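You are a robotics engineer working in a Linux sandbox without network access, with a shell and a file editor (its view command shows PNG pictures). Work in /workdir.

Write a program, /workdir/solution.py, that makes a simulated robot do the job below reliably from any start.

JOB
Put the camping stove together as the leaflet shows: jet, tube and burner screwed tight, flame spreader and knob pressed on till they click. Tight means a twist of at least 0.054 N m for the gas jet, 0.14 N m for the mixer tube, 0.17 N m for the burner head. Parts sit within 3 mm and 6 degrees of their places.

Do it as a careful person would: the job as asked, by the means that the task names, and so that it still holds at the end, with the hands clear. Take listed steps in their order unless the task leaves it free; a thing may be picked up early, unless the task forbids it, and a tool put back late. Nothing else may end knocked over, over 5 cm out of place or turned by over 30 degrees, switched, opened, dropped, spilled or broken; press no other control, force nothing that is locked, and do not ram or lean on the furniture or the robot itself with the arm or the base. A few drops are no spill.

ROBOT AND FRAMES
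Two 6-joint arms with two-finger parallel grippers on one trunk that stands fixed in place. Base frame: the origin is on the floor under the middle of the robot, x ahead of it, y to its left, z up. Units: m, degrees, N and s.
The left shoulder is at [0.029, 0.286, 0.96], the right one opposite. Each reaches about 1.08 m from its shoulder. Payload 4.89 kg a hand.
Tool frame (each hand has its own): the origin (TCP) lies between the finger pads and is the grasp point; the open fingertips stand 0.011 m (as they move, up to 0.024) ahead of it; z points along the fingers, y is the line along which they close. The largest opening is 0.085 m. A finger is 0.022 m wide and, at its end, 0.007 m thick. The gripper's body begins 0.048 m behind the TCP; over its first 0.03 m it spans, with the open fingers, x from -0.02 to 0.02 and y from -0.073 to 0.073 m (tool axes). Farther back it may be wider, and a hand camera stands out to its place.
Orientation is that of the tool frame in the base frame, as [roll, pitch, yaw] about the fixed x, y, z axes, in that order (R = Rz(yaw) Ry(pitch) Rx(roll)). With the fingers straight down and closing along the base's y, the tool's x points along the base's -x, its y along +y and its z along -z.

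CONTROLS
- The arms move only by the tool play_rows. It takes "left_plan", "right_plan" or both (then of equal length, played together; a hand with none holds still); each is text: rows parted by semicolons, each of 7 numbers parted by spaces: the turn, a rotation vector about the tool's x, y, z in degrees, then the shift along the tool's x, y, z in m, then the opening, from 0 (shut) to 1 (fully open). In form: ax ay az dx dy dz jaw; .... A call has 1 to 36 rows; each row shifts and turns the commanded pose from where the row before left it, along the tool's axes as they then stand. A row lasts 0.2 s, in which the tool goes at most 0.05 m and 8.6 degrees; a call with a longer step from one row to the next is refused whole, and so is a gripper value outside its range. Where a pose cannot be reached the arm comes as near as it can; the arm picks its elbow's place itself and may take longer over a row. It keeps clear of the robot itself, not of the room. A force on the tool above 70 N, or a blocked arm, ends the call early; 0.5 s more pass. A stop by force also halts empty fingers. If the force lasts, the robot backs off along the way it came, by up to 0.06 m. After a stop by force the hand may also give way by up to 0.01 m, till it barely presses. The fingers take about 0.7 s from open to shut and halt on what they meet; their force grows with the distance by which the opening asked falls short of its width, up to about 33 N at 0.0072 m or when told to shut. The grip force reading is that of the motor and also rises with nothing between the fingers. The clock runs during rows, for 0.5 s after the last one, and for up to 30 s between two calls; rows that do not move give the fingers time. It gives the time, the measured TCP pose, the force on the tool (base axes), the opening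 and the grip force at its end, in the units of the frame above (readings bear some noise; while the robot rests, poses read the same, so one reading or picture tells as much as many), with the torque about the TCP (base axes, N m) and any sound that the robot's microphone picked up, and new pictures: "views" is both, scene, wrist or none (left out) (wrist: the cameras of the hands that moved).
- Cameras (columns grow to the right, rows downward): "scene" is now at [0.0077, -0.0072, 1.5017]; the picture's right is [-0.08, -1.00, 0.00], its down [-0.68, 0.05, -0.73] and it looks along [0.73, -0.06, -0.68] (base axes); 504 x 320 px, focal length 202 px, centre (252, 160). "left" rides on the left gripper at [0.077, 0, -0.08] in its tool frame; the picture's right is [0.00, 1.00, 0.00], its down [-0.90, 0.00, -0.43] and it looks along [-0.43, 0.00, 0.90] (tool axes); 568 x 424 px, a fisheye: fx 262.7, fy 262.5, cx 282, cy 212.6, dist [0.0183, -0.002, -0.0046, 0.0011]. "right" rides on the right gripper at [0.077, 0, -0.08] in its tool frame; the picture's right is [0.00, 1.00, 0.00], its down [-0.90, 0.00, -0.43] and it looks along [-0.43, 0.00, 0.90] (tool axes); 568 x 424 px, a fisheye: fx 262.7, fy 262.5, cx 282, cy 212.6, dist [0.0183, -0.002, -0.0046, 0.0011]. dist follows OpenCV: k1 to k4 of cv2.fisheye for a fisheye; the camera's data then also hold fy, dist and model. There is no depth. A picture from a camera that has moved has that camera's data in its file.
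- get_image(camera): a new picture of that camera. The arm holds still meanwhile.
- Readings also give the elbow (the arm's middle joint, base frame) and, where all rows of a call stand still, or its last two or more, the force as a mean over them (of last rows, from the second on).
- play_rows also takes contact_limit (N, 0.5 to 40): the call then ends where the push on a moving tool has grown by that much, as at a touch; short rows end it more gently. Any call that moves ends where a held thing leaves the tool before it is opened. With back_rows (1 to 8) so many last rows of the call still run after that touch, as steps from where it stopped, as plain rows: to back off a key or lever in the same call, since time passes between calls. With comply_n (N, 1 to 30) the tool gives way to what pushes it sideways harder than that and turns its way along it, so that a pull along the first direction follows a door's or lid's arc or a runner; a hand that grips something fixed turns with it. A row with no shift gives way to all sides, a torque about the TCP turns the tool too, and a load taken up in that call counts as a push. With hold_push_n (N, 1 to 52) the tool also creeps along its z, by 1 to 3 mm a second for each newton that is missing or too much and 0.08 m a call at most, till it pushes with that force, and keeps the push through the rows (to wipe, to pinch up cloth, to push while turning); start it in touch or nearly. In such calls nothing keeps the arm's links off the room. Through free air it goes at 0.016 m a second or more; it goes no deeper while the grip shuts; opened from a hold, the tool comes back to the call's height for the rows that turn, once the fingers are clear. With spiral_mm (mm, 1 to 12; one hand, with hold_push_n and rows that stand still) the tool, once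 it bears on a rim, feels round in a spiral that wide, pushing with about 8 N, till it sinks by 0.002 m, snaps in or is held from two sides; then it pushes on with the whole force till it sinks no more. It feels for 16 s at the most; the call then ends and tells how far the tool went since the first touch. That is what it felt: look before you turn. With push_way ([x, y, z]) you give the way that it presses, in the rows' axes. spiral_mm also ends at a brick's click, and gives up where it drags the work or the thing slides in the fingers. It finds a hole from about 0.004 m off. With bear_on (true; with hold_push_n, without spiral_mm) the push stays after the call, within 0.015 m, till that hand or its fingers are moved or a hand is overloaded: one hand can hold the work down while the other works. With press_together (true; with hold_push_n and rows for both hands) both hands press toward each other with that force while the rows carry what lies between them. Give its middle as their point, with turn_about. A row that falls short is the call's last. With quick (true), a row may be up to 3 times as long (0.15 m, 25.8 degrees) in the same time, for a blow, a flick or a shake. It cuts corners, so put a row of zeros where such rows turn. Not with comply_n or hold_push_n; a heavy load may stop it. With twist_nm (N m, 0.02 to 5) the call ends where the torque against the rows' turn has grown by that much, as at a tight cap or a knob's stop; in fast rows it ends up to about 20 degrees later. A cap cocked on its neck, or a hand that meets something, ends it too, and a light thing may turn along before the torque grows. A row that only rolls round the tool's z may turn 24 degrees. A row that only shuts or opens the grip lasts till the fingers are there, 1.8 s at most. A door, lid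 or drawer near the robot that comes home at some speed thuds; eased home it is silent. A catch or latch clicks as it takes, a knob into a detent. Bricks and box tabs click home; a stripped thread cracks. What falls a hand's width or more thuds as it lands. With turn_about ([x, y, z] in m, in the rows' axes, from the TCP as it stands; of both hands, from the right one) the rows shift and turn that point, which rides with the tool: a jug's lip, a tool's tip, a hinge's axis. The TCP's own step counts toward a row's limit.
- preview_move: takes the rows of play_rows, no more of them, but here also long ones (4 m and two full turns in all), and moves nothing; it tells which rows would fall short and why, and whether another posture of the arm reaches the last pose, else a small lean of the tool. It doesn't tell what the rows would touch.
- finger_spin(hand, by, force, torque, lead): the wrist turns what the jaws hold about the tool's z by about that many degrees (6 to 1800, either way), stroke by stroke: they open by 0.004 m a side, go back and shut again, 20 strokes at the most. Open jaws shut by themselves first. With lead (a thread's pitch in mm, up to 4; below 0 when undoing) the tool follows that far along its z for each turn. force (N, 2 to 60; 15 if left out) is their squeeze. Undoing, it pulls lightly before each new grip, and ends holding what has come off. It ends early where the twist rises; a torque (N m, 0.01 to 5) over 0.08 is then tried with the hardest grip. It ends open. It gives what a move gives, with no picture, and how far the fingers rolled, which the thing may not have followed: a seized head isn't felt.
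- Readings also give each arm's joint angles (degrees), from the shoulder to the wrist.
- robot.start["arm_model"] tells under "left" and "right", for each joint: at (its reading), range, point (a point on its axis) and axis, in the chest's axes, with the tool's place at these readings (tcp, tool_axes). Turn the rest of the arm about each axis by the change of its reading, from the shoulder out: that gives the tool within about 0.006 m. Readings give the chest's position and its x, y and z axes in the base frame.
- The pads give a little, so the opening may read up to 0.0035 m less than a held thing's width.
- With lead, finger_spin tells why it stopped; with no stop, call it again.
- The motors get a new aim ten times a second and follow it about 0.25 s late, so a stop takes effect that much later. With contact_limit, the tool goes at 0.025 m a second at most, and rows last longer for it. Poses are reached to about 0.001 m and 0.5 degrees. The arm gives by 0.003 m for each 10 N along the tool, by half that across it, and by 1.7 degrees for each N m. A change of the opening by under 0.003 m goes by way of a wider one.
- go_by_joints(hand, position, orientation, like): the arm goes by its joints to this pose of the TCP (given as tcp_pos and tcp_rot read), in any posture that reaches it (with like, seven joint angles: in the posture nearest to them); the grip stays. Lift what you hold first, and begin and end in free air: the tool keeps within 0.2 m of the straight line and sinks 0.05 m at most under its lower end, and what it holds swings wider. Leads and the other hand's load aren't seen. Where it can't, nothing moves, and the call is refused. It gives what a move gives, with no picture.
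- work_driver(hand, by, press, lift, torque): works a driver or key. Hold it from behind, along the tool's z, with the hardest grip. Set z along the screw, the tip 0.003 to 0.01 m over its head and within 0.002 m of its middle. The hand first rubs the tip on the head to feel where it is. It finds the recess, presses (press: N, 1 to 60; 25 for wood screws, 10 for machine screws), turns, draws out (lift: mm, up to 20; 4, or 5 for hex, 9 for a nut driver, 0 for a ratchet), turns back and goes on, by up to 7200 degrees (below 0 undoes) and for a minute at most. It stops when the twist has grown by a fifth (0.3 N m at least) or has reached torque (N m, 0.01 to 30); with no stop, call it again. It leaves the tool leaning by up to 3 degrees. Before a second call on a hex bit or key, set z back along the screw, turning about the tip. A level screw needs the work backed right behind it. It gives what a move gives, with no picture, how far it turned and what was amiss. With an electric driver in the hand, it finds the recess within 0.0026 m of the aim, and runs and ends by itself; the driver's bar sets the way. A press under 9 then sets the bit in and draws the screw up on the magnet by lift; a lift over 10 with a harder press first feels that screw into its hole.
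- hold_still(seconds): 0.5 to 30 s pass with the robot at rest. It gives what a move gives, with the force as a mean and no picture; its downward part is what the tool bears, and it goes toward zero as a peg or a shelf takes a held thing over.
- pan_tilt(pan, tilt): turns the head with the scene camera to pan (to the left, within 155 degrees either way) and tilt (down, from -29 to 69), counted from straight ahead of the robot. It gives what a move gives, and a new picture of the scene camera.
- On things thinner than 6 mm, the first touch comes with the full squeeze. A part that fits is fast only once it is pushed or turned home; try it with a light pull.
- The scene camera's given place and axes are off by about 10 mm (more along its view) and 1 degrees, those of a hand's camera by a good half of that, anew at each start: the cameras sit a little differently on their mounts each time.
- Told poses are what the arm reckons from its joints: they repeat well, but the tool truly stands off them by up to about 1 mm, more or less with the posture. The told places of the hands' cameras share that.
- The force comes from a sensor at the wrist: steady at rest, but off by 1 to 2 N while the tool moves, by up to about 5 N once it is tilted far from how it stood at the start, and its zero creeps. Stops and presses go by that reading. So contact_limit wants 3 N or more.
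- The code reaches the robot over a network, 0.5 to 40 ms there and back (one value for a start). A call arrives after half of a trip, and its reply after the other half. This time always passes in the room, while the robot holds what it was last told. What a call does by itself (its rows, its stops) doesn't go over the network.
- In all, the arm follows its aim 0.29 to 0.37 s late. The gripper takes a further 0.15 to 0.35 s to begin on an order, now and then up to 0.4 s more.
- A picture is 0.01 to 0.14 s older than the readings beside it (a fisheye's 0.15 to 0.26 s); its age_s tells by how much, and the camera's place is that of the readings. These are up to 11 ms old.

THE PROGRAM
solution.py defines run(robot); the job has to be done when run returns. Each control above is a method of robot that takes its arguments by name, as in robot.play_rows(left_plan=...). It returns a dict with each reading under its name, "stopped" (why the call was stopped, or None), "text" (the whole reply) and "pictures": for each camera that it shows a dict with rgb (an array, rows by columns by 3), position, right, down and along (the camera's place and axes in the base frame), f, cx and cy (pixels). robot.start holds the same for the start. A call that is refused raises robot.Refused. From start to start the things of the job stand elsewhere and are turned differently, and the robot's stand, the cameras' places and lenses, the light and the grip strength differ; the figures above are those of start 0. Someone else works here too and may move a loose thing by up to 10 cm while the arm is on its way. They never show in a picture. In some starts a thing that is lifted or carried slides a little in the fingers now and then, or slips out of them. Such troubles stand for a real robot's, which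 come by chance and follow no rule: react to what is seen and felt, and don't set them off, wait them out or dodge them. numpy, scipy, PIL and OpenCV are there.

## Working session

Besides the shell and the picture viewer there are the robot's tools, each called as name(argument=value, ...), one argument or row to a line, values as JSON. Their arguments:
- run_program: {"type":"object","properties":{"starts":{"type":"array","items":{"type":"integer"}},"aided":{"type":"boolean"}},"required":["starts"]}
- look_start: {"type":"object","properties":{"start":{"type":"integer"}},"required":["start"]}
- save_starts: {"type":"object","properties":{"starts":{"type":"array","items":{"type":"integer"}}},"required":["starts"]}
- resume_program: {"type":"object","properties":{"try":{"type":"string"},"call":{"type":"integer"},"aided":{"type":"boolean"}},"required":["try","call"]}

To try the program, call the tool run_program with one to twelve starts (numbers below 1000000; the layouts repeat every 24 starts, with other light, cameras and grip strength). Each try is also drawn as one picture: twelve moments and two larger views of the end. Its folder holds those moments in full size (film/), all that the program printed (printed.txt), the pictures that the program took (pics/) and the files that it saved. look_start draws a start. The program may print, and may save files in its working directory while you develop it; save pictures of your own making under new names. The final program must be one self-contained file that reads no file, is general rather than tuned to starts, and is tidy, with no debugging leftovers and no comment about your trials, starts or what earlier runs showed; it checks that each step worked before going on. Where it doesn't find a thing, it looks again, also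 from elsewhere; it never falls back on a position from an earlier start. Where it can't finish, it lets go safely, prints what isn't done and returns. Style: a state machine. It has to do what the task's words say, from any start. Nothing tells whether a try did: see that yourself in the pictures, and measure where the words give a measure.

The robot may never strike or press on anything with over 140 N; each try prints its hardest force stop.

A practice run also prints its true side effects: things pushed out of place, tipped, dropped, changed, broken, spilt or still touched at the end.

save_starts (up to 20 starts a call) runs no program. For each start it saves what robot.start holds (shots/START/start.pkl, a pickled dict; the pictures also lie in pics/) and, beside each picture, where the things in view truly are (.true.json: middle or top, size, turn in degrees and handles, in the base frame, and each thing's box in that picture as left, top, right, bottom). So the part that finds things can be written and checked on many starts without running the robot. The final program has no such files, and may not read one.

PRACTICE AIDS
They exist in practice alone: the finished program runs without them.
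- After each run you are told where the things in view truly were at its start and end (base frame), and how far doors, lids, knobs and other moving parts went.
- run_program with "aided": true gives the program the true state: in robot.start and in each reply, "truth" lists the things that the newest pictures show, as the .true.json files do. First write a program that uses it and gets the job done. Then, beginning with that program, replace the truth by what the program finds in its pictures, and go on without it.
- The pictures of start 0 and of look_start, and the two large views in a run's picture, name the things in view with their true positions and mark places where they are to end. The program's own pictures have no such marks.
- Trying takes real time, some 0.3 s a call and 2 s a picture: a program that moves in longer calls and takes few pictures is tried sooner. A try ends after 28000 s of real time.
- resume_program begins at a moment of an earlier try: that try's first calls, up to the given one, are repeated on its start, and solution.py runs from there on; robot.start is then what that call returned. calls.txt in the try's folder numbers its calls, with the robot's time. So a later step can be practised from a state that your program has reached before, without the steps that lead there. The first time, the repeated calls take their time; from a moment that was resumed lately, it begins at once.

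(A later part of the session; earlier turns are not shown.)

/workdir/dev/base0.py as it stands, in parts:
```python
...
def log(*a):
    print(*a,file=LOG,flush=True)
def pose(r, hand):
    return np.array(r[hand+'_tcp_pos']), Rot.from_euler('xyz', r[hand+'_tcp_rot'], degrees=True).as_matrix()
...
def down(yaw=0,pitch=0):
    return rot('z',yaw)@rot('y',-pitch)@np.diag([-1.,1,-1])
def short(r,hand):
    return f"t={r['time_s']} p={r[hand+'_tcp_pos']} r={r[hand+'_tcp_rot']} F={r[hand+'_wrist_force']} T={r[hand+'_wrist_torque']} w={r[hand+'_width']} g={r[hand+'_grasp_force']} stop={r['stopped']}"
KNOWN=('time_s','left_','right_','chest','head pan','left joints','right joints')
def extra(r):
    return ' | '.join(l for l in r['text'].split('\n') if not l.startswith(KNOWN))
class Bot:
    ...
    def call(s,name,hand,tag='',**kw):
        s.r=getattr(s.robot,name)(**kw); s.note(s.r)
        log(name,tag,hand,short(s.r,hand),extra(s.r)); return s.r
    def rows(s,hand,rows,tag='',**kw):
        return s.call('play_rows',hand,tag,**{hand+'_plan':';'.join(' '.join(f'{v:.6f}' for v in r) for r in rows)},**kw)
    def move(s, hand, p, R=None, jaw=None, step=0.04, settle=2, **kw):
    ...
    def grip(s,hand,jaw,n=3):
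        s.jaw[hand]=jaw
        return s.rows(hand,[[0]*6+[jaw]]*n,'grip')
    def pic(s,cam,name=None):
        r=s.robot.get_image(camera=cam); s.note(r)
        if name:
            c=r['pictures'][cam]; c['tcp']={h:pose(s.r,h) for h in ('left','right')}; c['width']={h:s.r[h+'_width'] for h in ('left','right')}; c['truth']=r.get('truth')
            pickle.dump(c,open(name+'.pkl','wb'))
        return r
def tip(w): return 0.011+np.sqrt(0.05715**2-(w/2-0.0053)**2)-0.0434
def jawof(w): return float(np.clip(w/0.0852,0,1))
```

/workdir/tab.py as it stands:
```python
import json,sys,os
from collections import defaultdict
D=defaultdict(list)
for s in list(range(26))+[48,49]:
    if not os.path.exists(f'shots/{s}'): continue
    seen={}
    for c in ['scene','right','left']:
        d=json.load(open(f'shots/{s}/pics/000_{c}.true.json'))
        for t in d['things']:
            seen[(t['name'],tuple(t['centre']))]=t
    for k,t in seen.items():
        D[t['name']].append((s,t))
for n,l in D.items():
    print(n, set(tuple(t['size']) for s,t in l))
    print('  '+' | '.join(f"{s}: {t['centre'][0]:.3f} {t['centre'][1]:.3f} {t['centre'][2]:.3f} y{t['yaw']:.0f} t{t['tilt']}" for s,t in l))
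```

View /tmp/a.png

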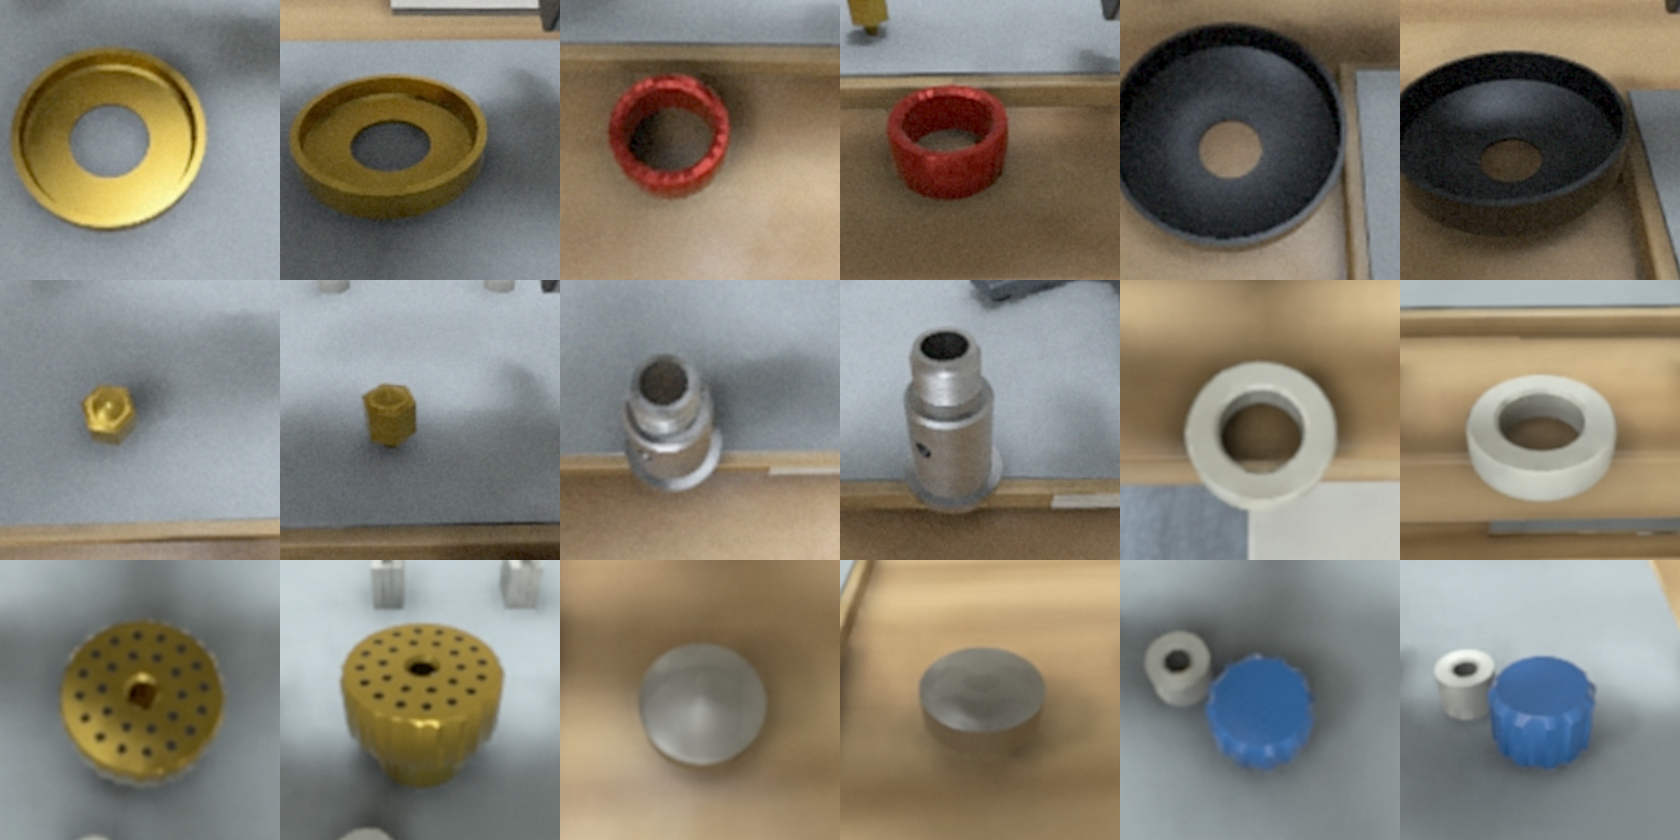

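```bash
cd /workdir
cat > dev/e3.py <<'E'
PARTS={'priming dish':(0.048,0.009,0.002),'air collar':(0.03,0.014,0.005),'wind guard':(0.058,0.018,0.010),'gas jet':(0.013,0.019,0.009),'mixer tube':(0.022,0.046,0.018),
'wick ring':(0.037,0.01,0.006),'burner head':(0.038,0.03,0.019),'flame spreader':(0.03,0.022,0.013),'valve knob':(0.026,0.018,0.008)}
home={'left':[0.6,0.3,0.98],'right':[0.6,-0.3,0.98]}
POST=np.array([0.830,0.0])
def pick(b,n,p):
    w,hh,gz=PARTS[n]; z0=p[2]-hh/2
    h='left' if p[1]>0 else 'right'
    z=z0+gz+tip(w)
    b.move(h,[p[0],p[1],0.92],down(),jaw=jawof(w+0.02))
    b.move(h,[p[0],p[1],z+0.02],down())
    b.move(h,[p[0],p[1],z],down())
    b.grip(h,0)
    b.move(h,[p[0],p[1],0.92],down())
    return h,gz+tip(w)
def lower(b,h,d,lim=5,**kw):
    n=int(np.ceil(d/0.002))
    return b.rows(h,[[0,0,0,0,0,d/n,b.jaw[h]]]*n,'lower',contact_limit=lim,**kw)
def leave(b,h,w):
    b.grip(h,jawof(w+0.012))
    p,R=pose(b.r,h)
    b.move(h,[p[0],p[1],p[2]+0.04]); 
def show(b,n):
    log('TRUTH',b.truth[n])
def run(robot):
    b=Bot(robot); T=dict(b.truth)
    for h in home: b.move(h,home[h],down())
    for n in ['priming dish','wick ring','gas jet']:
        log('==',n)
        h,off=pick(b,n,T[n]['centre']); log('off',off)
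        b.move(h,[*POST,0.92],down())
        b.move(h,[*POST,0.794+off],down())
        b.pic(h,n[-4:]+'0')
        lower(b,h,0.035); b.pic(h,n[-4:]+'1'); show(b,n)
        b.rows(h,[[0]*7]*5,'push',hold_push_n=8,spiral_mm=3); b.pic(h); show(b,n)
        if n=='gas jet':
            for i in range(3):
                b.call('finger_spin',h,hand=h,by=360,torque=0.07,lead=1.0); b.pic(h); show(b,n)
        leave(b,h,PARTS[n][0]); b.pic(h,n[-4:]+'2'); show(b,n)
        b.move(h,home[h],down())
E
sed -i 's/def call(s,name,hand,tag=.., *\*\*kw)/def call(s,name,hand,tag="",\/,**kw)/' dev/base0.py; grep -n 'def call' dev/base0.py
cat dev/base0.py dev/e3.py > solution.py
```

```text
22:    def call(s,name,hand,tag="",/,**kw):
```

run_program(
  starts=[19],
  aided=true,
)

```text
start 19: the program ran to its end; ended at 213 s after 56 calls; force stops 0; side effects: none; picture: runs/008_start19/film.png
truly, at the start (base frame, m): pot support middle [0.882, -0.111, 0.805], turned 180.0 degrees; pot support middle [0.882, -0.163, 0.805], turned 180.0 degrees; pot support middle [0.882, -0.215, 0.805], turned 180.0 degrees; priming dish middle [0.886, 0.167, 0.755], turned -125.0 degrees; wick ring middle [0.64, -0.121, 0.745], turned -24.0 degrees; air collar middle [0.673, 0.147, 0.747], turned -22.0 degrees; wind guard middle [0.932, 0.279, 0.749], turned -47.0 degrees; gas jet middle [0.724, 0.175, 0.76], turned -13.0 degrees; mixer tube middle [0.701, 0.074, 0.774], turned 54.0 degrees; burner head middle [0.786, -0.122, 0.766], turned -132.0 degrees; flame spreader middle [0.821, -0.295, 0.751], turned 95.0 degrees; valve knob middle [0.736, -0.196, 0.76], turned 81.0 degrees; stove base middle [0.824, 0.0, 0.77], turned -90.0 degrees; stove kit board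 middle [0.825, 0.0, 0.754], turned -90.0 degrees
truly, at the end (base frame, m): pot support middle [0.882, -0.111, 0.805], turned 180.0 degrees; pot support middle [0.882, -0.163, 0.805], turned 180.0 degrees; pot support middle [0.882, -0.215, 0.805], turned 180.0 degrees; priming dish middle [0.833, -0.002, 0.771], turned -138.0 degrees; wick ring middle [0.833, -0.002, 0.774], turned -29.0 degrees; air collar middle [0.673, 0.147, 0.747], turned -22.0 degrees; wind guard middle [0.932, 0.279, 0.749], turned -47.0 degrees; gas jet middle [0.832, -0.001, 0.792], turned 8.0 degrees; mixer tube middle [0.701, 0.074, 0.774], turned 54.0 degrees; burner head middle [0.786, -0.122, 0.766], turned -132.0 degrees; flame spreader middle [0.821, -0.295, 0.751], turned 95.0 degrees; valve knob middle [0.736, -0.196, 0.76], turned 81.0 degrees; stove base middle [0.826, -0.001, 0.77], turned -95.0 degrees; stove kit board middle [0.825, 0.0, 0.754], turned -90.0 degrees
```

```bash
cd /workdir; d=$(ls -d runs/* | tail -1); grep -v '^play_rows \[.*stop=None $' $d/log.txt | sed "s/, 'size.*'yaw'/ yaw/; s/, 'box.*//" | cut -c1-520
```

```text
== priming dish
play_rows grip left t=12.0 p=[0.8862, 0.1676, 0.7742] r=[-180.0, 0.0, -180.0] F=[-0.5, 0.0, -0.4] T=[0.01, -0.07, 0.01] w=0.0476 g=42.2 stop=None 
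off 0.02360400448114936
play_rows lower left t=21.6 p=[0.8301, 0.0005, 0.7904] r=[-180.0, 0.0, -180.0] F=[-0.3, 0.2, 1.1] T=[0.0, -0.01, 0.04] w=0.0476 g=42.6 stop=stopped in row 18 (left hand): the force on the tool changed by as much as was asked; the commanded pose now lies on the row's line, as far along as the tool got stopped in row 18 (left hand): the force on the tool changed by as much as was asked; the commanded pose now lies on the row's line, as far along as the tool got
TRUTH {'name': 'priming dish', 'centre': [0.83, 0.0, 0.772] yaw: -125.0, 'tilt': 0, 'foot_top_z': [0.767, 0.776]}
play_rows push left t=38.9 p=[0.8305, 0.0009, 0.7881] r=[-179.5, 0.0, -179.0] F=[-6.5, -3.2, 9.2] T=[-0.14, 0.1, -0.04] w=0.0462 g=37.7 stop=None the left tool went since the first touch: [0.0005, 0.0006, -0.0022]
TRUTH {'name': 'priming dish', 'centre': [0.83, 0.001, 0.772] yaw: -133.0, 'tilt': 1, 'foot_top_z': [0.767, 0.777]}
play_rows grip left t=41.0 p=[0.8305, 0.0009, 0.7882] r=[-179.5, 0.0, -179.0] F=[-0.3, 0.0, 0.0] T=[0.0, -0.04, 0.02] w=0.0605 g=0.0 stop=None 
TRUTH {'name': 'priming dish', 'centre': [0.83, 0.001, 0.771] yaw: -132.0, 'tilt': 0, 'foot_top_z': [0.767, 0.776]}
== wick ring
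play_rows grip right t=53.4 p=[0.6407, -0.1215, 0.7695] r=[-180.0, 0.0, -179.9] F=[-0.2, 0.2, 0.6] T=[-0.04, -0.02, 0.01] w=0.0364 g=42.5 stop=None 
off 0.0292046985424793
play_rows lower right t=62.9 p=[0.8298, 0.0, 0.7991] r=[-179.9, 0.1, -179.9] F=[1.0, 0.6, 1.2] T=[-0.06, 0.19, 0.01] w=0.0364 g=42.2 stop=stopped in row 16 (right hand): the force on the tool changed by as much as was asked; the commanded pose now lies on the row's line, as far along as the tool got stopped in row 16 (right hand): the force on the tool changed by as much as was asked; the commanded pose now lies on the row's line, as far along as the tool got
TRUTH {'name': 'wick ring', 'centre': [0.829, 0.0, 0.775] yaw: -23.0, 'tilt': 0, 'foot_top_z': [0.77, 0.78]}
play_rows push right t=80.2 p=[0.832, 0.0015, 0.7989] r=[-179.9, 0.0, 178.1] F=[-5.3, -1.6, 8.9] T=[-0.03, 0.1, 0.03] w=0.0364 g=42.1 stop=None the right tool went since the first touch: [0.0022, 0.0014, 0.0]
TRUTH {'name': 'wick ring', 'centre': [0.831, 0.001, 0.775] yaw: -25.0, 'tilt': 0, 'foot_top_z': [0.77, 0.78]}
play_rows grip right t=82.3 p=[0.832, 0.0014, 0.799] r=[-180.0, 0.0, 178.1] F=[0.2, 0.0, -0.1] T=[-0.02, 0.03, 0.0] w=0.049 g=0.0 stop=None 
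TRUTH {'name': 'wick ring', 'centre': [0.831, 0.001, 0.774] yaw: -25.0, 'tilt': 0, 'foot_top_z': [0.769, 0.779]}
== gas jet
play_rows grip left t=93.9 p=[0.7247, 0.1753, 0.7848] r=[180.0, -0.2, 179.6] F=[0.2, 0.0, 0.1] T=[0.01, 0.02, 0.01] w=0.0119 g=42.5 stop=None 
off 0.03373740018586775
play_rows lower left t=101.7 p=[0.8302, 0.0003, 0.8193] r=[-179.9, 0.4, -179.9] F=[0.1, 0.4, 0.4] T=[-0.09, 0.02, 0.02] w=0.0119 g=42.8 stop=stopped in row 8 (left hand): the force on the tool changed by as much as was asked; the commanded pose now lies on the row's line, as far along as the tool got stopped in row 8 (left hand): the force on the tool changed by as much as was asked; the commanded pose now lies on the row's line, as far along as the tool got
TRUTH {'name': 'gas jet', 'centre': [0.83, 0.0, 0.795] yaw: 1.0, 'tilt': 0, 'foot_top_z': [0.785, 0.804]}
play_rows push left t=119.1 p=[0.8328, -0.0021, 0.8176] r=[179.9, 0.5, -179.5] F=[3.9, 2.5, 4.8] T=[0.0, -0.06, 0.02] w=0.0119 g=42.2 stop=None the left tool went since the first touch: [0.0027, -0.0024, -0.0014]
TRUTH {'name': 'gas jet', 'centre': [0.833, -0.002, 0.795] yaw: 0.0, 'tilt': 0, 'foot_top_z': [0.785, 0.804]}
finger_spin  left t=148.3 p=[0.8323, -0.0018, 0.8168] r=[179.9, 0.3, -179.8] F=[0.1, -0.2, -0.5] T=[0.04, 0.02, 0.04] w=0.0187 g=0.1 stop=None fingers rolled: 360.0 | strokes: 4
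TRUTH {'name': 'gas jet', 'centre': [0.832, -0.002, 0.794] yaw: 0.0, 'tilt': 0, 'foot_top_z': [0.785, 0.803]}
finger_spin  left t=177.8 p=[0.8328, -0.0019, 0.8167] r=[179.3, 0.1, -179.7] F=[-0.2, 0.3, -0.7] T=[-0.02, 0.0, 0.03] w=0.0187 g=0.3 stop=None fingers rolled: 360.0 | strokes: 4
TRUTH {'name': 'gas jet', 'centre': [0.832, -0.002, 0.793] yaw: 0.0, 'tilt': 0, 'foot_top_z': [0.784, 0.802]}
finger_spin  left t=206.1 p=[0.832, -0.0019, 0.8159] r=[179.7, -1.0, 67.9] F=[0.1, 0.4, -0.8] T=[-0.05, 0.01, 0.01] w=0.0187 g=0.1 stop=the twist at the wrist rose to the torque asked for fingers rolled: 294.0 | strokes: 4 | stopped: the twist at the wrist rose to the torque asked for
TRUTH {'name': 'gas jet', 'centre': [0.832, -0.001, 0.792] yaw: 8.0, 'tilt': 0, 'foot_top_z': [0.783, 0.802]}
play_rows grip left t=207.8 p=[0.832, -0.0019, 0.8159] r=[179.7, -1.0, 67.9] F=[0.1, 0.5, -0.9] T=[-0.05, 0.01, 0.0] w=0.0248 g=0.1 stop=None 
TRUTH {'name': 'gas jet', 'centre': [0.832, -0.001, 0.792] yaw: 8.0, 'tilt': 0, 'foot_top_z': [0.783, 0.802]}
```

```bash
cd /workdir; python3 - <<'E'
s=open('dev/base0.py').read()
s=s.replace("stop={r['stopped']}\"","stop={(r['stopped'] or '')[:90]}\"")
s=s.replace("if not l.startswith(KNOWN))","if not l.startswith(KNOWN+('stopped',)))")
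open('dev/base0.py','w').write(s)
s=open('dev/e3.py').read()
s=s[:s.index('def show')]
s+='''def show(b,n):
    t=b.truth[n]; u=b.truth['stove base']
    log('TRUTH',n,t['centre'],t['yaw'],t['tilt'],t['foot_top_z'],'base',u['centre'],u['yaw'])
def post(b):
    u=b.truth['stove base']; a=np.radians(u['yaw']+90)
    return np.array(u['centre'][:2])+0.006*np.array([np.cos(a),np.sin(a)])
def roll(b,h,deg,rate=24,**kw):
    n=int(np.ceil(abs(deg)/rate))
    return b.rows(h,[[0,0,deg/n,0,0,0,b.jaw[h]]]*n,f'roll {deg:.0f}',**kw)
def j6(b,h): return b.r[h+'_joint angles'][-1]
def screw(b,h,n,stop,goal,rate=12):
    w=PARTS[n][0]; total=0
    sg=1 if h=='right' else -1
    for i in range(12):
        a=j6(b,h); roll(b,h,min(160-sg*a,300),rate,hold_push_n=6,twist_nm=stop); total+=sg*(j6(b,h)-a); log('total',total)
        if b.r['stopped']: break
        b.grip(h,jawof(w+0.01),1); b.pic(h); show(b,n)
        roll(b,h,-240 if n=='gas jet' else -min(300,160+sg*j6(b,h))); b.grip(h,0,1)
    for i in range(25):
        a=j6(b,h)
        b.rows(h,[[0,0,1.5,0,0,0,0]]*2+[[0]*7]*2,'step',hold_push_n=10); total+=sg*(j6(b,h)-a); log('total',total)
        if abs(b.r[h+'_wrist_torque'][2])>goal: break
    b.pic(h); show(b,n)
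TOP={'priming dish':0.789,'wick ring':0.789,'gas jet':0.789,'mixer tube':0.803,'air collar':0.828,'wind guard':0.828,'burner head':0.83,'flame spreader':0.848,'valve knob':0.785}
def fit(b,T,n):
    log('==',n)
    h,off=pick(b,n,T[n]['centre']); log('off',off)
    P=post(b)
    if n=='valve knob':
        a=np.radians(b.truth['stove base']['yaw']+90); P=P-0.080*np.array([np.cos(a),np.sin(a)])
    b.move(h,[*P,0.92],down())
    b.move(h,[*P,TOP[n]+0.005+off],down())
    b.pic(h,n[-4:]+'0')
    lower(b,h,0.05); b.pic(h,n[-4:]+'1'); show(b,n)
    if n=='gas jet': screw(b,h,n,0.04,0.08)
    if n=='mixer tube': screw(b,h,n,0.08,0.22)
    if n=='burner head': screw(b,h,n,0.08,0.26)
    if n in('flame spreader','valve knob'):
        for f in (5,10,15,20,30):
            b.rows(h,[[0]*7]*5,f'push{f}',hold_push_n=f)
        b.pic(h); show(b,n)
    leave(b,h,PARTS[n][0]); 
    p,R=pose(b.r,h); b.move(h,[p[0],p[1],0.92],down()); b.pic(h,n[-4:]+'2'); show(b,n)
    b.move(h,home[h],down())
def run(robot):
    b=Bot(robot); T=dict(b.truth)
    for h in home: b.move(h,home[h],down())
    for n in TOP: fit(b,T,n)
'''
open('dev/e4.py','w').write(s)
E
cat dev/base0.py dev/e4.py > solution.py; grep -n "roll\|finger_spin\|allow" runs/00[68]*/log.txt | head -3 | cut -c1-100; grep 'joint angles' runs/004_start0/printed.txt
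```

```text
runs/006_start0/log.txt:29:dict_keys(['stopped', 'text', 'time_s', 'left_tcp_pos', 'left_tcp_rot', '
runs/008_start19/log.txt:50:finger_spin  left t=148.3 p=[0.8323, -0.0018, 0.8168] r=[179.9, 0.3, -17
runs/008_start19/log.txt:52:finger_spin  left t=177.8 p=[0.8328, -0.0019, 0.8167] r=[179.3, 0.1, -17
left_joint angles: [-8.4, -7.8, 0.0, 110.9, 103.2, 90.0, -8.5]
right_joint angles: [14.3, 43.4, 0.0, 62.1, 125.0, 94.9, 13.4]
```

run_program(
  starts=[19],
  aided=true,
)

```text
start 19: the program ran to its end; ended at 312 s after 198 calls; force stops 3, the hardest at 82 N; side effects: none; picture: runs/009_start19/film.png
truly, at the start (base frame, m): pot support middle [0.882, -0.111, 0.805], turned 180.0 degrees; pot support middle [0.882, -0.163, 0.805], turned 180.0 degrees; pot support middle [0.882, -0.215, 0.805], turned 180.0 degrees; priming dish middle [0.886, 0.167, 0.755], turned -125.0 degrees; wick ring middle [0.64, -0.121, 0.745], turned -24.0 degrees; air collar middle [0.673, 0.147, 0.747], turned -22.0 degrees; wind guard middle [0.932, 0.279, 0.749], turned -47.0 degrees; gas jet middle [0.724, 0.175, 0.76], turned -13.0 degrees; mixer tube middle [0.701, 0.074, 0.774], turned 54.0 degrees; burner head middle [0.786, -0.122, 0.766], turned -132.0 degrees; flame spreader middle [0.821, -0.295, 0.751], turned 95.0 degrees; valve knob middle [0.736, -0.196, 0.76], turned 81.0 degrees; stove base middle [0.824, 0.0, 0.77], turned -90.0 degrees; stove kit board middle [0.825, 0.0, 0.754], turned -90.0 degrees
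truly, at the end (base frame, m): pot support middle [0.882, -0.112, 0.805], turned 180.0 degrees; pot support middle [0.882, -0.164, 0.805], turned 180.0 degrees; pot support middle [0.882, -0.216, 0.805], turned 180.0 degrees; priming dish middle [0.829, -0.003, 0.771], turned -129.0 degrees; wick ring middle [0.642, -0.122, 0.745], turned -21.0 degrees; air collar middle [0.673, 0.147, 0.747], turned -22.0 degrees; wind guard middle [0.932, 0.279, 0.749], turned -47.0 degrees; mixer tube middle [0.83, -0.003, 0.804], turned 62.0 degrees; burner head middle [0.807, -0.079, 0.766], turned -140.0 degrees; flame spreader middle [0.911, -0.023, 0.76], turned -139.0 degrees; valve knob middle [0.752, 0.003, 0.783], turned 77.0 degrees; stove base middle [0.824, -0.003, 0.77], turned -94.0 degrees; stove kit board middle [0.825, 0.0, 0.754], turned -90.0 degrees; stove leaflet middle [1.091, -0.039, 0.873], turned -91.0 degrees
```

```bash
cd /workdir; cat > dev/l.sh <<'E'
d=$(ls -d runs/* | tail -1)
grep -v '^play_rows \[.*stop= $' $d/log.txt | sed 's/play_rows //; s/stop= *$//; s/, /,/g; s/left t=/L /; s/right t=/R /; s/ (left hand)//; s/ (right hand)//; s/the force on the tool changed.*/TOUCH/'
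E
bash dev/l.sh | grep -v '^off' | awk '/^total/{printf " tot=%d", $2; next}{printf "\n%s", substr($0,1,230)}' | head -120
```

```text
== priming dish
grip L 12.0 p=[0.8858,0.1669,0.7743] r=[-179.9,0.0,-180.0] F=[-0.5,0.0,-0.3] T=[0.01,-0.06,0.02] w=0.0476 g=42.5 
lower L 21.5 p=[0.8299,-0.0006,0.7902] r=[-180.0,0.0,-180.0] F=[-0.1,0.3,0.4] T=[-0.06,-0.02,0.02] w=0.0476 g=42.8 stop=stopped in row 17: TOUCH
TRUTH priming dish [0.83,-0.001,0.771] -125.0 0 [0.767,0.776] base [0.824,0.0,0.77] -90.0
grip L 23.2 p=[0.8299,-0.0006,0.7903] r=[-180.0,0.0,-180.0] F=[-0.3,0.1,-0.4] T=[0.02,-0.03,0.03] w=0.0595 g=0.1 
TRUTH priming dish [0.83,-0.001,0.771] -125.0 0 [0.767,0.776] base [0.824,0.0,0.77] -90.0
== wick ring
grip R 36.9 p=[0.6396,-0.1203,0.7734] r=[179.9,0.0,-180.0] F=[-2.5,0.9,12.0] T=[-0.1,0.26,0.01] w=0.0 g=32.6 
[ 0.64  -0.121  0.92 ] R 37.9 p=[0.6401,-0.1222,0.7926] r=[-180.0,0.0,-180.0] F=[0.7,-0.4,-0.3] T=[0.03,0.05,0.02] w=0.0 g=33.5 stop=stopped in row 3: the held thing left the tool; the commanded pose is now the 
lower R 44.2 p=[0.8302,-0.0002,0.8128] r=[-180.0,0.2,180.0] F=[0.5,0.1,1.1] T=[-0.01,0.05,0.01] w=0.0 g=33.1 stop=stopped in row 9: TOUCH
TRUTH wick ring [0.642,-0.122,0.745] -21.0 0 [0.74,0.75] base [0.824,0.0,0.77] -90.0
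grip R 46.3 p=[0.8301,-0.0003,0.8127] r=[-180.0,0.2,180.0] F=[0.4,0.3,0.7] T=[-0.05,0.06,-0.01] w=0.0493 g=0.0 
TRUTH wick ring [0.642,-0.122,0.745] -21.0 0 [0.74,0.75] base [0.824,0.0,0.77] -90.0
== gas jet
grip L 59.1 p=[0.7232,0.1755,0.7843] r=[-179.9,0.0,-180.0] F=[0.1,0.3,-0.3] T=[-0.04,0.05,0.03] w=0.0119 g=43.2 
lower L 66.9 p=[0.8301,-0.0005,0.8184] r=[180.0,0.0,180.0] F=[0.1,0.2,0.2] T=[-0.01,-0.01,0.04] w=0.0119 g=42.6 stop=stopped in row 8: TOUCH
TRUTH gas jet [0.831,0.0,0.795] 0.0 0 [0.785,0.804] base [0.825,0.0,0.77] -90.0
roll 180 L 71.0 p=[0.831,-0.0003,0.8181] r=[179.6,-0.4,0.2] F=[1.9,0.1,5.7] T=[0.0,0.11,0.06] w=0.0119 g=43.3  tot=179
grip L 72.6 p=[0.8311,-0.0003,0.8181] r=[179.6,-0.2,0.1] F=[0.0,0.1,-0.4] T=[0.0,0.0,0.03] w=0.0228 g=0.2 
TRUTH gas jet [0.831,0.0,0.794] -180.0 0 [0.785,0.804] base [0.825,0.0,0.77] -90.0
roll -240 L 75.3 p=[0.83,-0.0004,0.8142] r=[180.0,0.0,-119.9] F=[-0.3,0.2,-0.4] T=[-0.01,-0.03,0.02] w=0.0228 g=0.0 
grip L 76.8 p=[0.8301,-0.0005,0.8143] r=[180.0,0.0,-119.9] F=[0.7,0.0,0.0] T=[-0.06,-0.02,0.02] w=0.0119 g=42.9 
roll 240 L 83.0 p=[0.8305,0.0,0.8139] r=[179.9,0.0,0.6] F=[2.1,-0.3,4.6] T=[-0.03,-0.01,0.04] w=0.0119 g=43.1  tot=419
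grip L 84.7 p=[0.8305,0.0,0.8139] r=[179.9,0.1,0.5] F=[0.2,0.3,-0.4] T=[-0.03,0.03,0.0] w=0.0228 g=0.0 
TRUTH gas jet [0.83,0.0,0.794] -60.0 0 [0.785,0.803] base [0.824,0.0,0.77] -90.0
roll -240 L 87.4 p=[0.8302,-0.0003,0.8103] r=[180.0,-0.1,-119.7] F=[0.2,0.2,-0.6] T=[-0.02,0.04,0.04] w=0.0228 g=0.1 
grip L 88.8 p=[0.8303,-0.0004,0.8127] r=[-179.9,-0.1,-119.6] F=[1.2,-0.5,3.4] T=[0.0,0.06,0.04] w=0.0119 g=42.7 
roll 240 L 94.9 p=[0.8304,-0.0002,0.8129] r=[179.9,-0.4,0.2] F=[1.6,0.3,4.2] T=[0.07,0.04,0.06] w=0.0119 g=42.5  tot=659
grip L 96.6 p=[0.8305,-0.0002,0.8129] r=[179.9,-0.4,0.2] F=[0.4,0.1,-0.8] T=[0.01,0.05,0.02] w=0.0228 g=0.0 
TRUTH gas jet [0.831,0.0,0.793] 60.0 0 [0.784,0.802] base [0.825,0.0,0.77] -91.0
roll -240 L 99.4 p=[0.8305,0.0003,0.8091] r=[-179.9,-0.1,-119.7] F=[0.2,0.5,-0.3] T=[-0.07,0.03,0.02] w=0.0228 g=0.1 
grip L 100.7 p=[0.8305,-0.0001,0.8092] r=[-179.9,-0.1,-119.6] F=[0.6,0.1,-0.1] T=[0.02,0.09,0.08] w=0.015 g=43.0 
roll 240 L 101.5 p=[0.8304,-0.0006,0.8089] r=[-179.9,-0.1,-121.2] F=[0.3,0.2,-0.5] T=[-0.01,0.07,0.09] w=0.015 g=42.8 stop=stopped in row 2: the torque grew by the amount asked; the commanded pose is n  tot=661
step L 103.0 p=[0.8304,-0.0006,0.8088] r=[-179.8,-0.1,-123.0] F=[-3.0,1.9,10.5] T=[0.01,0.15,0.33] w=0.015 g=43.2  tot=663
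TRUTH gas jet [0.83,-0.001,0.793] 57.0 0 [0.784,0.802] base [0.824,-0.001,0.77] -94.0
grip L 105.1 p=[0.8304,-0.0006,0.8088] r=[-179.8,-0.1,-123.0] F=[0.2,-0.2,-0.2] T=[0.05,0.04,0.04] w=0.0245 g=0.0 
TRUTH gas jet [0.83,-0.001,0.793] 57.0 0 [0.784,0.802] base [0.824,-0.001,0.77] -94.0
== mixer tube
grip L 119.5 p=[0.7007,0.0737,0.794] r=[179.8,0.0,-179.9] F=[0.2,0.5,-0.2] T=[-0.03,0.03,0.02] w=0.0218 g=42.9 
lower L 128.2 p=[0.8299,-0.0016,0.8269] r=[-179.8,-0.1,179.7] F=[0.4,0.5,0.0] T=[0.02,0.01,0.03] w=0.0218 g=42.8 stop=stopped in row 15: TOUCH
TRUTH mixer tube [0.83,-0.002,0.807] 54.0 0 [0.784,0.83] base [0.824,-0.001,0.77] -94.0
roll 180 L 133.0 p=[0.8306,-0.0015,0.8263] r=[179.7,0.1,0.3] F=[-0.8,0.9,5.2] T=[-0.03,0.13,0.05] w=0.0218 g=42.8  tot=179
grip L 134.7 p=[0.8306,-0.0015,0.8263] r=[179.7,0.1,0.2] F=[0.0,0.0,-0.3] T=[0.01,0.03,0.02] w=0.0316 g=0.1 
TRUTH mixer tube [0.83,-0.002,0.807] -125.0 0 [0.784,0.83] base [0.824,-0.001,0.77] -94.0
roll -300 L 138.0 p=[0.8304,-0.0016,0.8226] r=[179.9,-0.1,-59.5] F=[-0.3,0.2,-0.5] T=[0.0,-0.02,-0.01] w=0.0316 g=0.1 
grip L 139.4 p=[0.8303,-0.0017,0.8228] r=[179.9,-0.1,-59.5] F=[-0.5,-0.1,-0.1] T=[-0.01,0.02,0.03] w=0.0218 g=42.7 
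roll 300 L 145.1 p=[0.8303,-0.0019,0.8219] r=[179.8,0.0,0.4] F=[-1.2,0.6,6.7] T=[0.02,0.15,0.05] w=0.0218 g=42.5  tot=479
grip L 146.9 p=[0.8303,-0.0019,0.8219] r=[179.8,0.0,0.4] F=[0.1,0.1,-0.4] T=[0.0,0.02,0.02] w=0.032 g=0.1 
TRUTH mixer tube [0.83,-0.002,0.806] -66.0 0 [0.783,0.829] base [0.824,-0.001,0.77] -94.0
roll -300 L 150.2 p=[0.8303,-0.0019,0.8185] r=[179.9,-0.3,-59.4] F=[0.0,0.5,-0.2] T=[-0.07,-0.01,0.02] w=0.032 g=0.2 
grip L 151.7 p=[0.8303,-0.0018,0.8181] r=[179.9,-0.3,-59.4] F=[-0.1,0.0,-0.7] T=[0.01,0.01,0.04] w=0.0218 g=42.8 
roll 300 L 157.3 p=[0.8303,-0.0016,0.8172] r=[179.9,-0.1,0.4] F=[-0.7,0.6,4.6] T=[0.04,0.07,0.05] w=0.0218 g=43.1  tot=779
grip L 159.0 p=[0.8303,-0.0016,0.8173] r=[179.9,-0.1,0.3] F=[0.0,0.0,-0.4] T=[0.0,0.02,0.05] w=0.0316 g=0.2 
TRUTH mixer tube [0.83,-0.002,0.805] -7.0 0 [0.782,0.828] base [0.824,-0.001,0.77] -94.0
roll -300 L 162.3 p=[0.8299,-0.002,0.8137] r=[-180.0,-0.1,-59.4] F=[-0.1,0.2,-0.5] T=[-0.01,-0.01,0.01] w=0.0316 g=0.2 
grip L 163.7 p=[0.83,-0.002,0.8138] r=[-180.0,-0.1,-59.4] F=[0.2,0.7,-0.4] T=[-0.03,-0.03,0.01] w=0.0218 g=43.0 
roll 300 L 172.0 p=[0.8307,-0.0018,0.8128] r=[179.9,0.0,23.1] F=[0.2,0.4,0.2] T=[-0.04,-0.05,-0.02] w=0.0218 g=42.8 stop=stopped in row 25: the torque grew by the amount asked; the commanded pose is   tot=1057
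step L 173.4 p=[0.8308,-0.0018,0.8126] r=[179.8,-0.1,20.4] F=[-2.5,1.8,9.9] T=[0.0,0.05,0.03] w=0.0218 g=42.6  tot=1060
step L 174.9 p=[0.8309,-0.0018,0.8123] r=[179.9,-0.3,17.4] F=[-2.0,1.7,9.8] T=[0.04,0.09,0.03] w=0.0218 g=43.1  tot=1063
step L 176.4 p=[0.8308,-0.0018,0.8118] r=[179.9,-0.2,14.5] F=[-2.0,1.5,9.7] T=[0.02,0.03,0.04] w=0.0218 g=43.0  tot=1066
step L 177.8 p=[0.8309,-0.0018,0.8116] r=[179.9,-0.1,11.4] F=[-2.5,1.5,10.3] T=[0.04,0.08,0.09] w=0.0218 g=42.8  tot=1069
step L 179.3 p=[0.8309,-0.0019,0.8116] r=[179.9,-0.2,8.4] F=[-1.7,1.2,8.7] T=[0.04,0.1,0.1] w=0.0218 g=43.1  tot=1072
step L 180.7 p=[0.831,-0.0019,0.8116] r=[179.9,-0.2,5.5] F=[-1.8,1.3,10.2] T=[0.03,0.14,0.14] w=0.0218 g=43.0  tot=1075
step L 182.2 p=[0.8311,-0.002,0.8116] r=[179.9,0.0,2.5] F=[-2.7,1.7,10.0] T=[0.03,0.05,0.15] w=0.0218 g=43.0  tot=1078
step L 183.6 p=[0.831,-0.002,0.8116] r=[179.9,-0.3,-0.2] F=[1.2,0.4,9.3] T=[0.07,0.09,0.19] w=0.0218 g=42.7  tot=1080
step L 185.1 p=[0.831,-0.0021,0.8115] r=[179.9,-0.3,-3.3] F=[0.8,1.0,9.5] T=[0.0,0.06,0.22] w=0.0211 g=42.7  tot=1083
step L 186.6 p=[0.831,-0.0021,0.8115] r=[179.9,-0.3,-6.3] F=[-1.9,1.3,10.3] T=[0.04,0.13,0.23] w=0.0211 g=42.9  tot=1086
TRUTH mixer tube [0.83,-0.002,0.804] 62.0 0 [0.781,0.827] base [0.824,-0.002,0.77] -94.0
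grip L 188.6 p=[0.8309,-0.0021,0.8115] r=[-180.0,-0.3,-6.3] F=[0.3,0.1,-0.7] T=[-0.02,0.06,0.01] w=0.034 g=0.0 
[ 0.8308 -0.0019  0.92  ] L 191.1 p=[0.831,-0.0019,0.8494] r=[179.8,0.0,-15.1] F=[0.1,0.0,-1.2] T=[0.02,0.03,0.0] w=0.034 g=0.0 stop= left hand out of reach,approached as far as the arm can: row 2 (row 2: joint 6 at its end (1 is 
TRUTH mixer tube [0.83,-0.002,0.804] 62.0 0 [0.781,0.827] base [0.824,-0.002,0.77] -94.0
[0.6  0.3  0.98] L 192.0 p=[0.8301,-0.0022,0.8492] r=[179.8,0.0,-15.1] F=[0.5,0.1,-0.9] T=[0.01,0.05,-0.01] w=0.034 g=0.1 stop= left hand out of reach,approached as far as the arm can: row 1 (row 1: joint 6 at its end (1 is at the
== air collar
[0.673 0.147 0.92 ] L 193.5 p=[0.829,-0.0022,0.8494] r=[179.8,0.0,-15.1] F=[0.3,0.1,-0.6] T=[0.01,0.05,0.0] w=0.05 g=0.1 stop= left hand out of reach,approached as far as the arm can: row 1 (row 1: joint 6 at its end (1 is at the 
[0.673  0.147  0.7889] L 194.4 p=[0.8278,-0.0024,0.8493] r=[-179.7,0.2,-15.6] F=[0.0,-0.1,-0.5] T=[0.03,0.01,0.01] w=0.05 g=0.0 stop= left hand out of reach,approached as far as the arm can: row 1 (row 1: joint 6 at its end (1 is 
[0.673  0.147  0.7689] L 195.2 p=[0.8279,-0.0024,0.8493] r=[-179.7,0.2,-15.6] F=[-0.1,-0.1,-0.7] T=[0.03,0.0,0.02] w=0.05 g=0.0 stop= left hand out of reach,approached as far as the arm can: row 1 (row 1: joint 6 at its end (1 is 
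grip L 197.2 p=[0.8273,-0.0033,0.8508] r=[-179.6,0.0,-15.6] F=[0.4,0.5,0.3] T=[-0.03,0.07,0.0] w=0.0 g=34.2 stop=stopped in row 3: the held thing left the tool; the commanded pose is now the  
[0.673 0.147 0.92 ] L 198.0 p=[0.8261,-0.0036,0.8508] r=[-179.6,0.0,-15.6] F=[0.3,0.4,-0.2] T=[-0.03,0.06,0.0] w=0.0 g=34.9 stop= left hand out of reach,approached as far as the arm can: row 1 (row 1: joint 6 at its end (1 is at t
[ 0.83   -0.0034  0.92  ] L 198.9 p=[0.8262,-0.0046,0.8508] r=[-179.6,0.0,-15.6] F=[0.1,0.1,-0.6] T=[0.03,0.03,0.01] w=0.0 g=34.1 stop= left hand out of reach,approached as far as the arm can: row 1 (row 1: joint 6 at its end (1 i
[ 0.83   -0.0034  0.8619] L 199.7 p=[0.8263,-0.0046,0.8508] r=[-179.6,0.0,-15.6] F=[0.1,0.1,-1.0] T=[0.0,0.02,0.01] w=0.0 g=34.5 stop= left hand out of reach,approached as far as the arm can: row 1 (row 1: joint 6 at its end (1 is
lower L 201.0 p=[0.8264,-0.0049,0.8507] r=[-179.6,0.0,-15.6] F=[0.4,0.3,0.3] T=[0.0,0.06,0.02] w=0.0 g=35.2 stop=stopped in row 4: TOUCH
TRUTH air collar [0.673,0.147,0.747] -22.0 0 [0.74,0.754] base [0.824,-0.003,0.77] -94.0
grip L 202.8 p=[0.8264,-0.005,0.8507] r=[-179.2,0.1,-15.6] F=[0.0,0.5,-0.3] T=[-0.05,0.0,0.02] w=0.0422 g=0.0 
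[ 0.8265 -0.005   0.92  ] L 205.2 p=[0.8256,-0.006,0.8907] r=[-179.2,0.1,-15.6] F=[0.4,0.4,-0.9] T=[-0.04,0.05,-0.01] w=0.0422 g=0.2 stop= left hand out of reach,approached as far as the arm can: row 1 (row 1: joint 6 at its end (
TRUTH air collar [0.673,0.147,0.747] -22.0 0 [0.74,0.754] base [0.824,-0.003,0.77] -94.0
[0.6  0.3  0.98] L 206.0 p=[0.8248,-0.0059,0.8907] r=[-179.2,0.1,-15.6] F=[0.3,0.3,-0.7] T=[-0.05,0.05,0.01] w=0.0422 g=0.1 stop= left hand out of reach,approached as far as the arm can: row 1 (row 1: joint 6 at its end (1 is at t
== wind guard
[0.932 0.279 0.92 ] L 207.5 p=[0.8248,-0.0059,0.8907] r=[-179.2,0.1,-16.1] F=[0.4,0.3,-0.8] T=[-0.03,0.08,0.01] w=0.0779 g=0.0 stop= left hand out of reach,approached as far as the arm can: row 1 (row 1: joint 6 at its end (1 is a
[0.932  0.279  0.7896] L 208.4 p=[0.8249,-0.0058,0.8906] r=[-178.6,-0.2,-16.1] F=[0.0,0.2,-0.3] T=[-0.02,0.02,-0.01] w=0.0779 g=0.1 stop= left hand out of reach,approached as far as the arm can: row 1 (row 1: joint 6 at its end (1
[0.932  0.279  0.7696] L 209.2 p=[0.8248,-0.0057,0.8906] r=[-178.6,-0.2,-16.1] F=[-0.1,0.2,-0.6] T=[-0.02,0.0,0.0] w=0.0779 g=0.0 stop= left hand out of reach,approached as far as the arm can: row 1 (row 1: joint 6 at its end (1 i
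grip L 211.3 p=[0.8248,-0.0057,0.8906] r=[-178.6,-0.2,-16.1] F=[0.1,0.0,-0.6] T=[0.0,0.03,-0.01] w=0.0 g=34.4 
[0.932 0.279 0.92 ] L 212.2 p=[0.8248,-0.0057,0.8906] r=[-178.6,-0.2,-16.1] F=[0.0,0.2,-0.6] T=[-0.01,0.01,0.0] w=0.0 g=34.5 stop= left hand out of reach,approached as far as the arm can: row 1 (row 1: joint 6 at its end (1 is at 
[ 0.83   -0.0034  0.92  ] L 213.0 p=[0.8248,-0.0057,0.8906] r=[-178.6,-0.2,-16.1] F=[0.0,0.3,-0.6] T=[-0.03,0.0,-0.01] w=0.0 g=35.1 stop= left hand out of reach,approached as far as the arm can: row 1 (row 1: joint 6 at its end (1
[ 0.83   -0.0034  0.8626] L 213.8 p=[0.8248,-0.0069,0.8908] r=[-178.1,-0.1,-16.1] F=[0.3,0.0,-0.5] T=[0.0,0.06,0.02] w=0.0 g=34.8 stop= left hand out of reach,approached as far as the arm can: row 1 (row 1: joint 6 at its end (1 i
lower L 219.0 p=[0.8249,-0.0058,0.8509] r=[-178.1,-0.1,-16.1] F=[0.3,0.3,0.2] T=[-0.02,0.03,0.02] w=0.0 g=34.4 stop=stopped in row 23: TOUCH
TRUTH wind guard [0.932,0.279,0.749] -47.0 0 [0.74,0.758] base [0.824,-0.003,0.77] -94.0
grip L 221.1 p=[0.8248,-0.0057,0.8507] r=[-178.2,0.0,-16.1] F=[0.1,0.0,-0.8] T=[0.03,0.03,0.01] w=0.0704 g=0.1 
[ 0.8248 -0.006   0.92  ] L 223.4 p=[0.8248,-0.006,0.8903] r=[-178.2,0.0,-16.1] F=[0.5,0.3,-0.9] T=[-0.05,0.08,0.01] w=0.0704 g=0.0 stop= left hand out of reach,approached as far as the arm can: row 1 (row 1: joint 6 at its end (1
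TRUTH wind guard [0.932,0.279,0.749] -47.0 0 [0.74,0.758] base [0.824,-0.003,0.77] -94.0
[0.6  0.3  0.98] L 224.3 p=[0.8237,-0.0061,0.8913] r=[-178.1,0.0,-16.1] F=[-0.1,0.3,-0.5] T=[-0.01,-0.01,0.02] w=0.0704 g=0.0 stop= left hand out of reach,approached as far as the arm can: row 1 (row 1: joint 6 at its end (1 is at
== burner head
grip R 232.0 p=[0.7859,-0.1219,0.793] r=[179.9,-0.4,179.9] F=[-0.1,-0.7,0.7] T=[0.08,-0.04,0.0] w=0.0367 g=42.0 
[ 0.83   -0.0034  0.92  ] R 235.4 p=[0.7875,-0.1193,0.893] r=[-175.6,-3.0,179.1] F=[0.1,-0.9,-0.9] T=[0.04,0.03,-0.03] w=0.0367 g=41.5 stop=stopped in row 3: the force on the tool passed its limit at 82 N (the reading right hand o
[ 0.83   -0.0034  0.8771] R 236.4 p=[0.8041,-0.0823,0.8843] r=[178.2,-0.2,180.0] F=[-14.9,-44.5,-3.8] T=[3.29,-0.96,0.48] w=0.0367 g=41.6 stop= right hand out of reach,approached as far as the arm can: row 2 (row 2: the arm would 
lower R 238.3 p=[0.805,-0.0833,0.8815] r=[177.2,0.3,-179.9] F=[-1.0,-5.2,0.4] T=[0.42,-0.11,-0.01] w=0.0367 g=41.3 stop=stopped in row 6: TOUCH
TRUTH burner head [0.806,-0.083,0.854] -135.0 3 [0.838,0.871] base [0.824,-0.003,0.77] -94.0
roll 146 R 239.1 p=[0.805,-0.0834,0.8805] r=[177.2,0.2,178.8] F=[0.4,-1.6,-2.2] T=[0.04,0.06,-0.04] w=0.0367 g=41.4 stop=stopped in row 2: the torque grew by the amount asked; the commanded pose is  stops so far: 1,the hardest at  tot=1
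step R 240.6 p=[0.8046,-0.0824,0.8689] r=[177.1,0.4,176.1] F=[-2.1,-0.5,0.7] T=[0.1,-0.14,0.15] w=0.0367 g=42.2 stop= stops so far: 1,the hardest at 82 N tot=4
step R 242.1 p=[0.8042,-0.0815,0.8636] r=[176.7,1.0,173.5] F=[-6.7,0.9,4.3] T=[0.18,-0.58,0.43] w=0.0367 g=42.0 stop= stops so far: 1,the hardest at 82 N tot=6
TRUTH burner head [0.805,-0.08,0.837] -142.0 3 [0.82,0.853] base [0.824,-0.003,0.77] -94.0
grip R 245.0 p=[0.8039,-0.0815,0.8643] r=[176.4,1.8,173.9] F=[0.3,0.0,0.2] T=[0.01,0.04,0.0] w=0.05 g=0.1 stop= stops so far: 1,the hardest at 82 N
[ 0.8039 -0.0815  0.9043] R 246.5 p=[0.8028,-0.083,0.891] r=[179.1,-0.1,173.3] F=[-5.6,-4.0,-17.9] T=[-0.74,-0.1,0.24] w=0.0483 g=0.2 stop= stops so far: 1,the hardest at 82 N
[ 0.8028 -0.083   0.92  ] R 247.8 p=[0.8032,-0.0874,0.9104] r=[-178.5,-1.7,178.7] F=[1.6,-8.7,-35.1] T=[-1.48,0.65,-0.42] w=0.0476 g=0.0 stop= stops so far: 1,the hardest at 82 N
TRUTH burner head [0.807,-0.079,0.766] -140.0 0 [0.751,0.781] base [0.824,-0.003,0.77] -94.0
[ 0.6  -0.3   0.98] R 250.4 p=[0.6036,-0.3015,0.9794] r=[176.8,2.1,-179.5] F=[0.0,-0.1,0.6] T=[0.02,0.01,-0.01] w=0.05 g=0.0 stop= stops so far: 1,the hardest at 82 N
== flame spreader
[ 0.821 -0.295  0.92 ] R 252.7 p=[0.8211,-0.2942,0.9201] r=[179.9,0.1,-179.9] F=[-0.4,-0.6,0.0] T=[0.06,-0.06,0.0] w=0.05 g=0.1 stop= stops so far: 1,the hardest at 82 N
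[ 0.821  -0.295   0.7969] R 254.5 p=[0.82,-0.295,0.7967] r=[179.9,0.1,-180.0] F=[0.0,-0.1,0.3] T=[0.01,-0.01,0.0] w=0.05 g=0.1 stop= stops so far: 1,the hardest at 82 N
[ 0.821  -0.295   0.7769] R 255.8 p=[0.8208,-0.2949,0.7776] r=[179.9,0.1,-180.0] F=[0.3,-0.3,0.3] T=[0.04,0.04,0.01] w=0.05 g=0.0 stop= stops so far: 1,the hardest at 82 N
```

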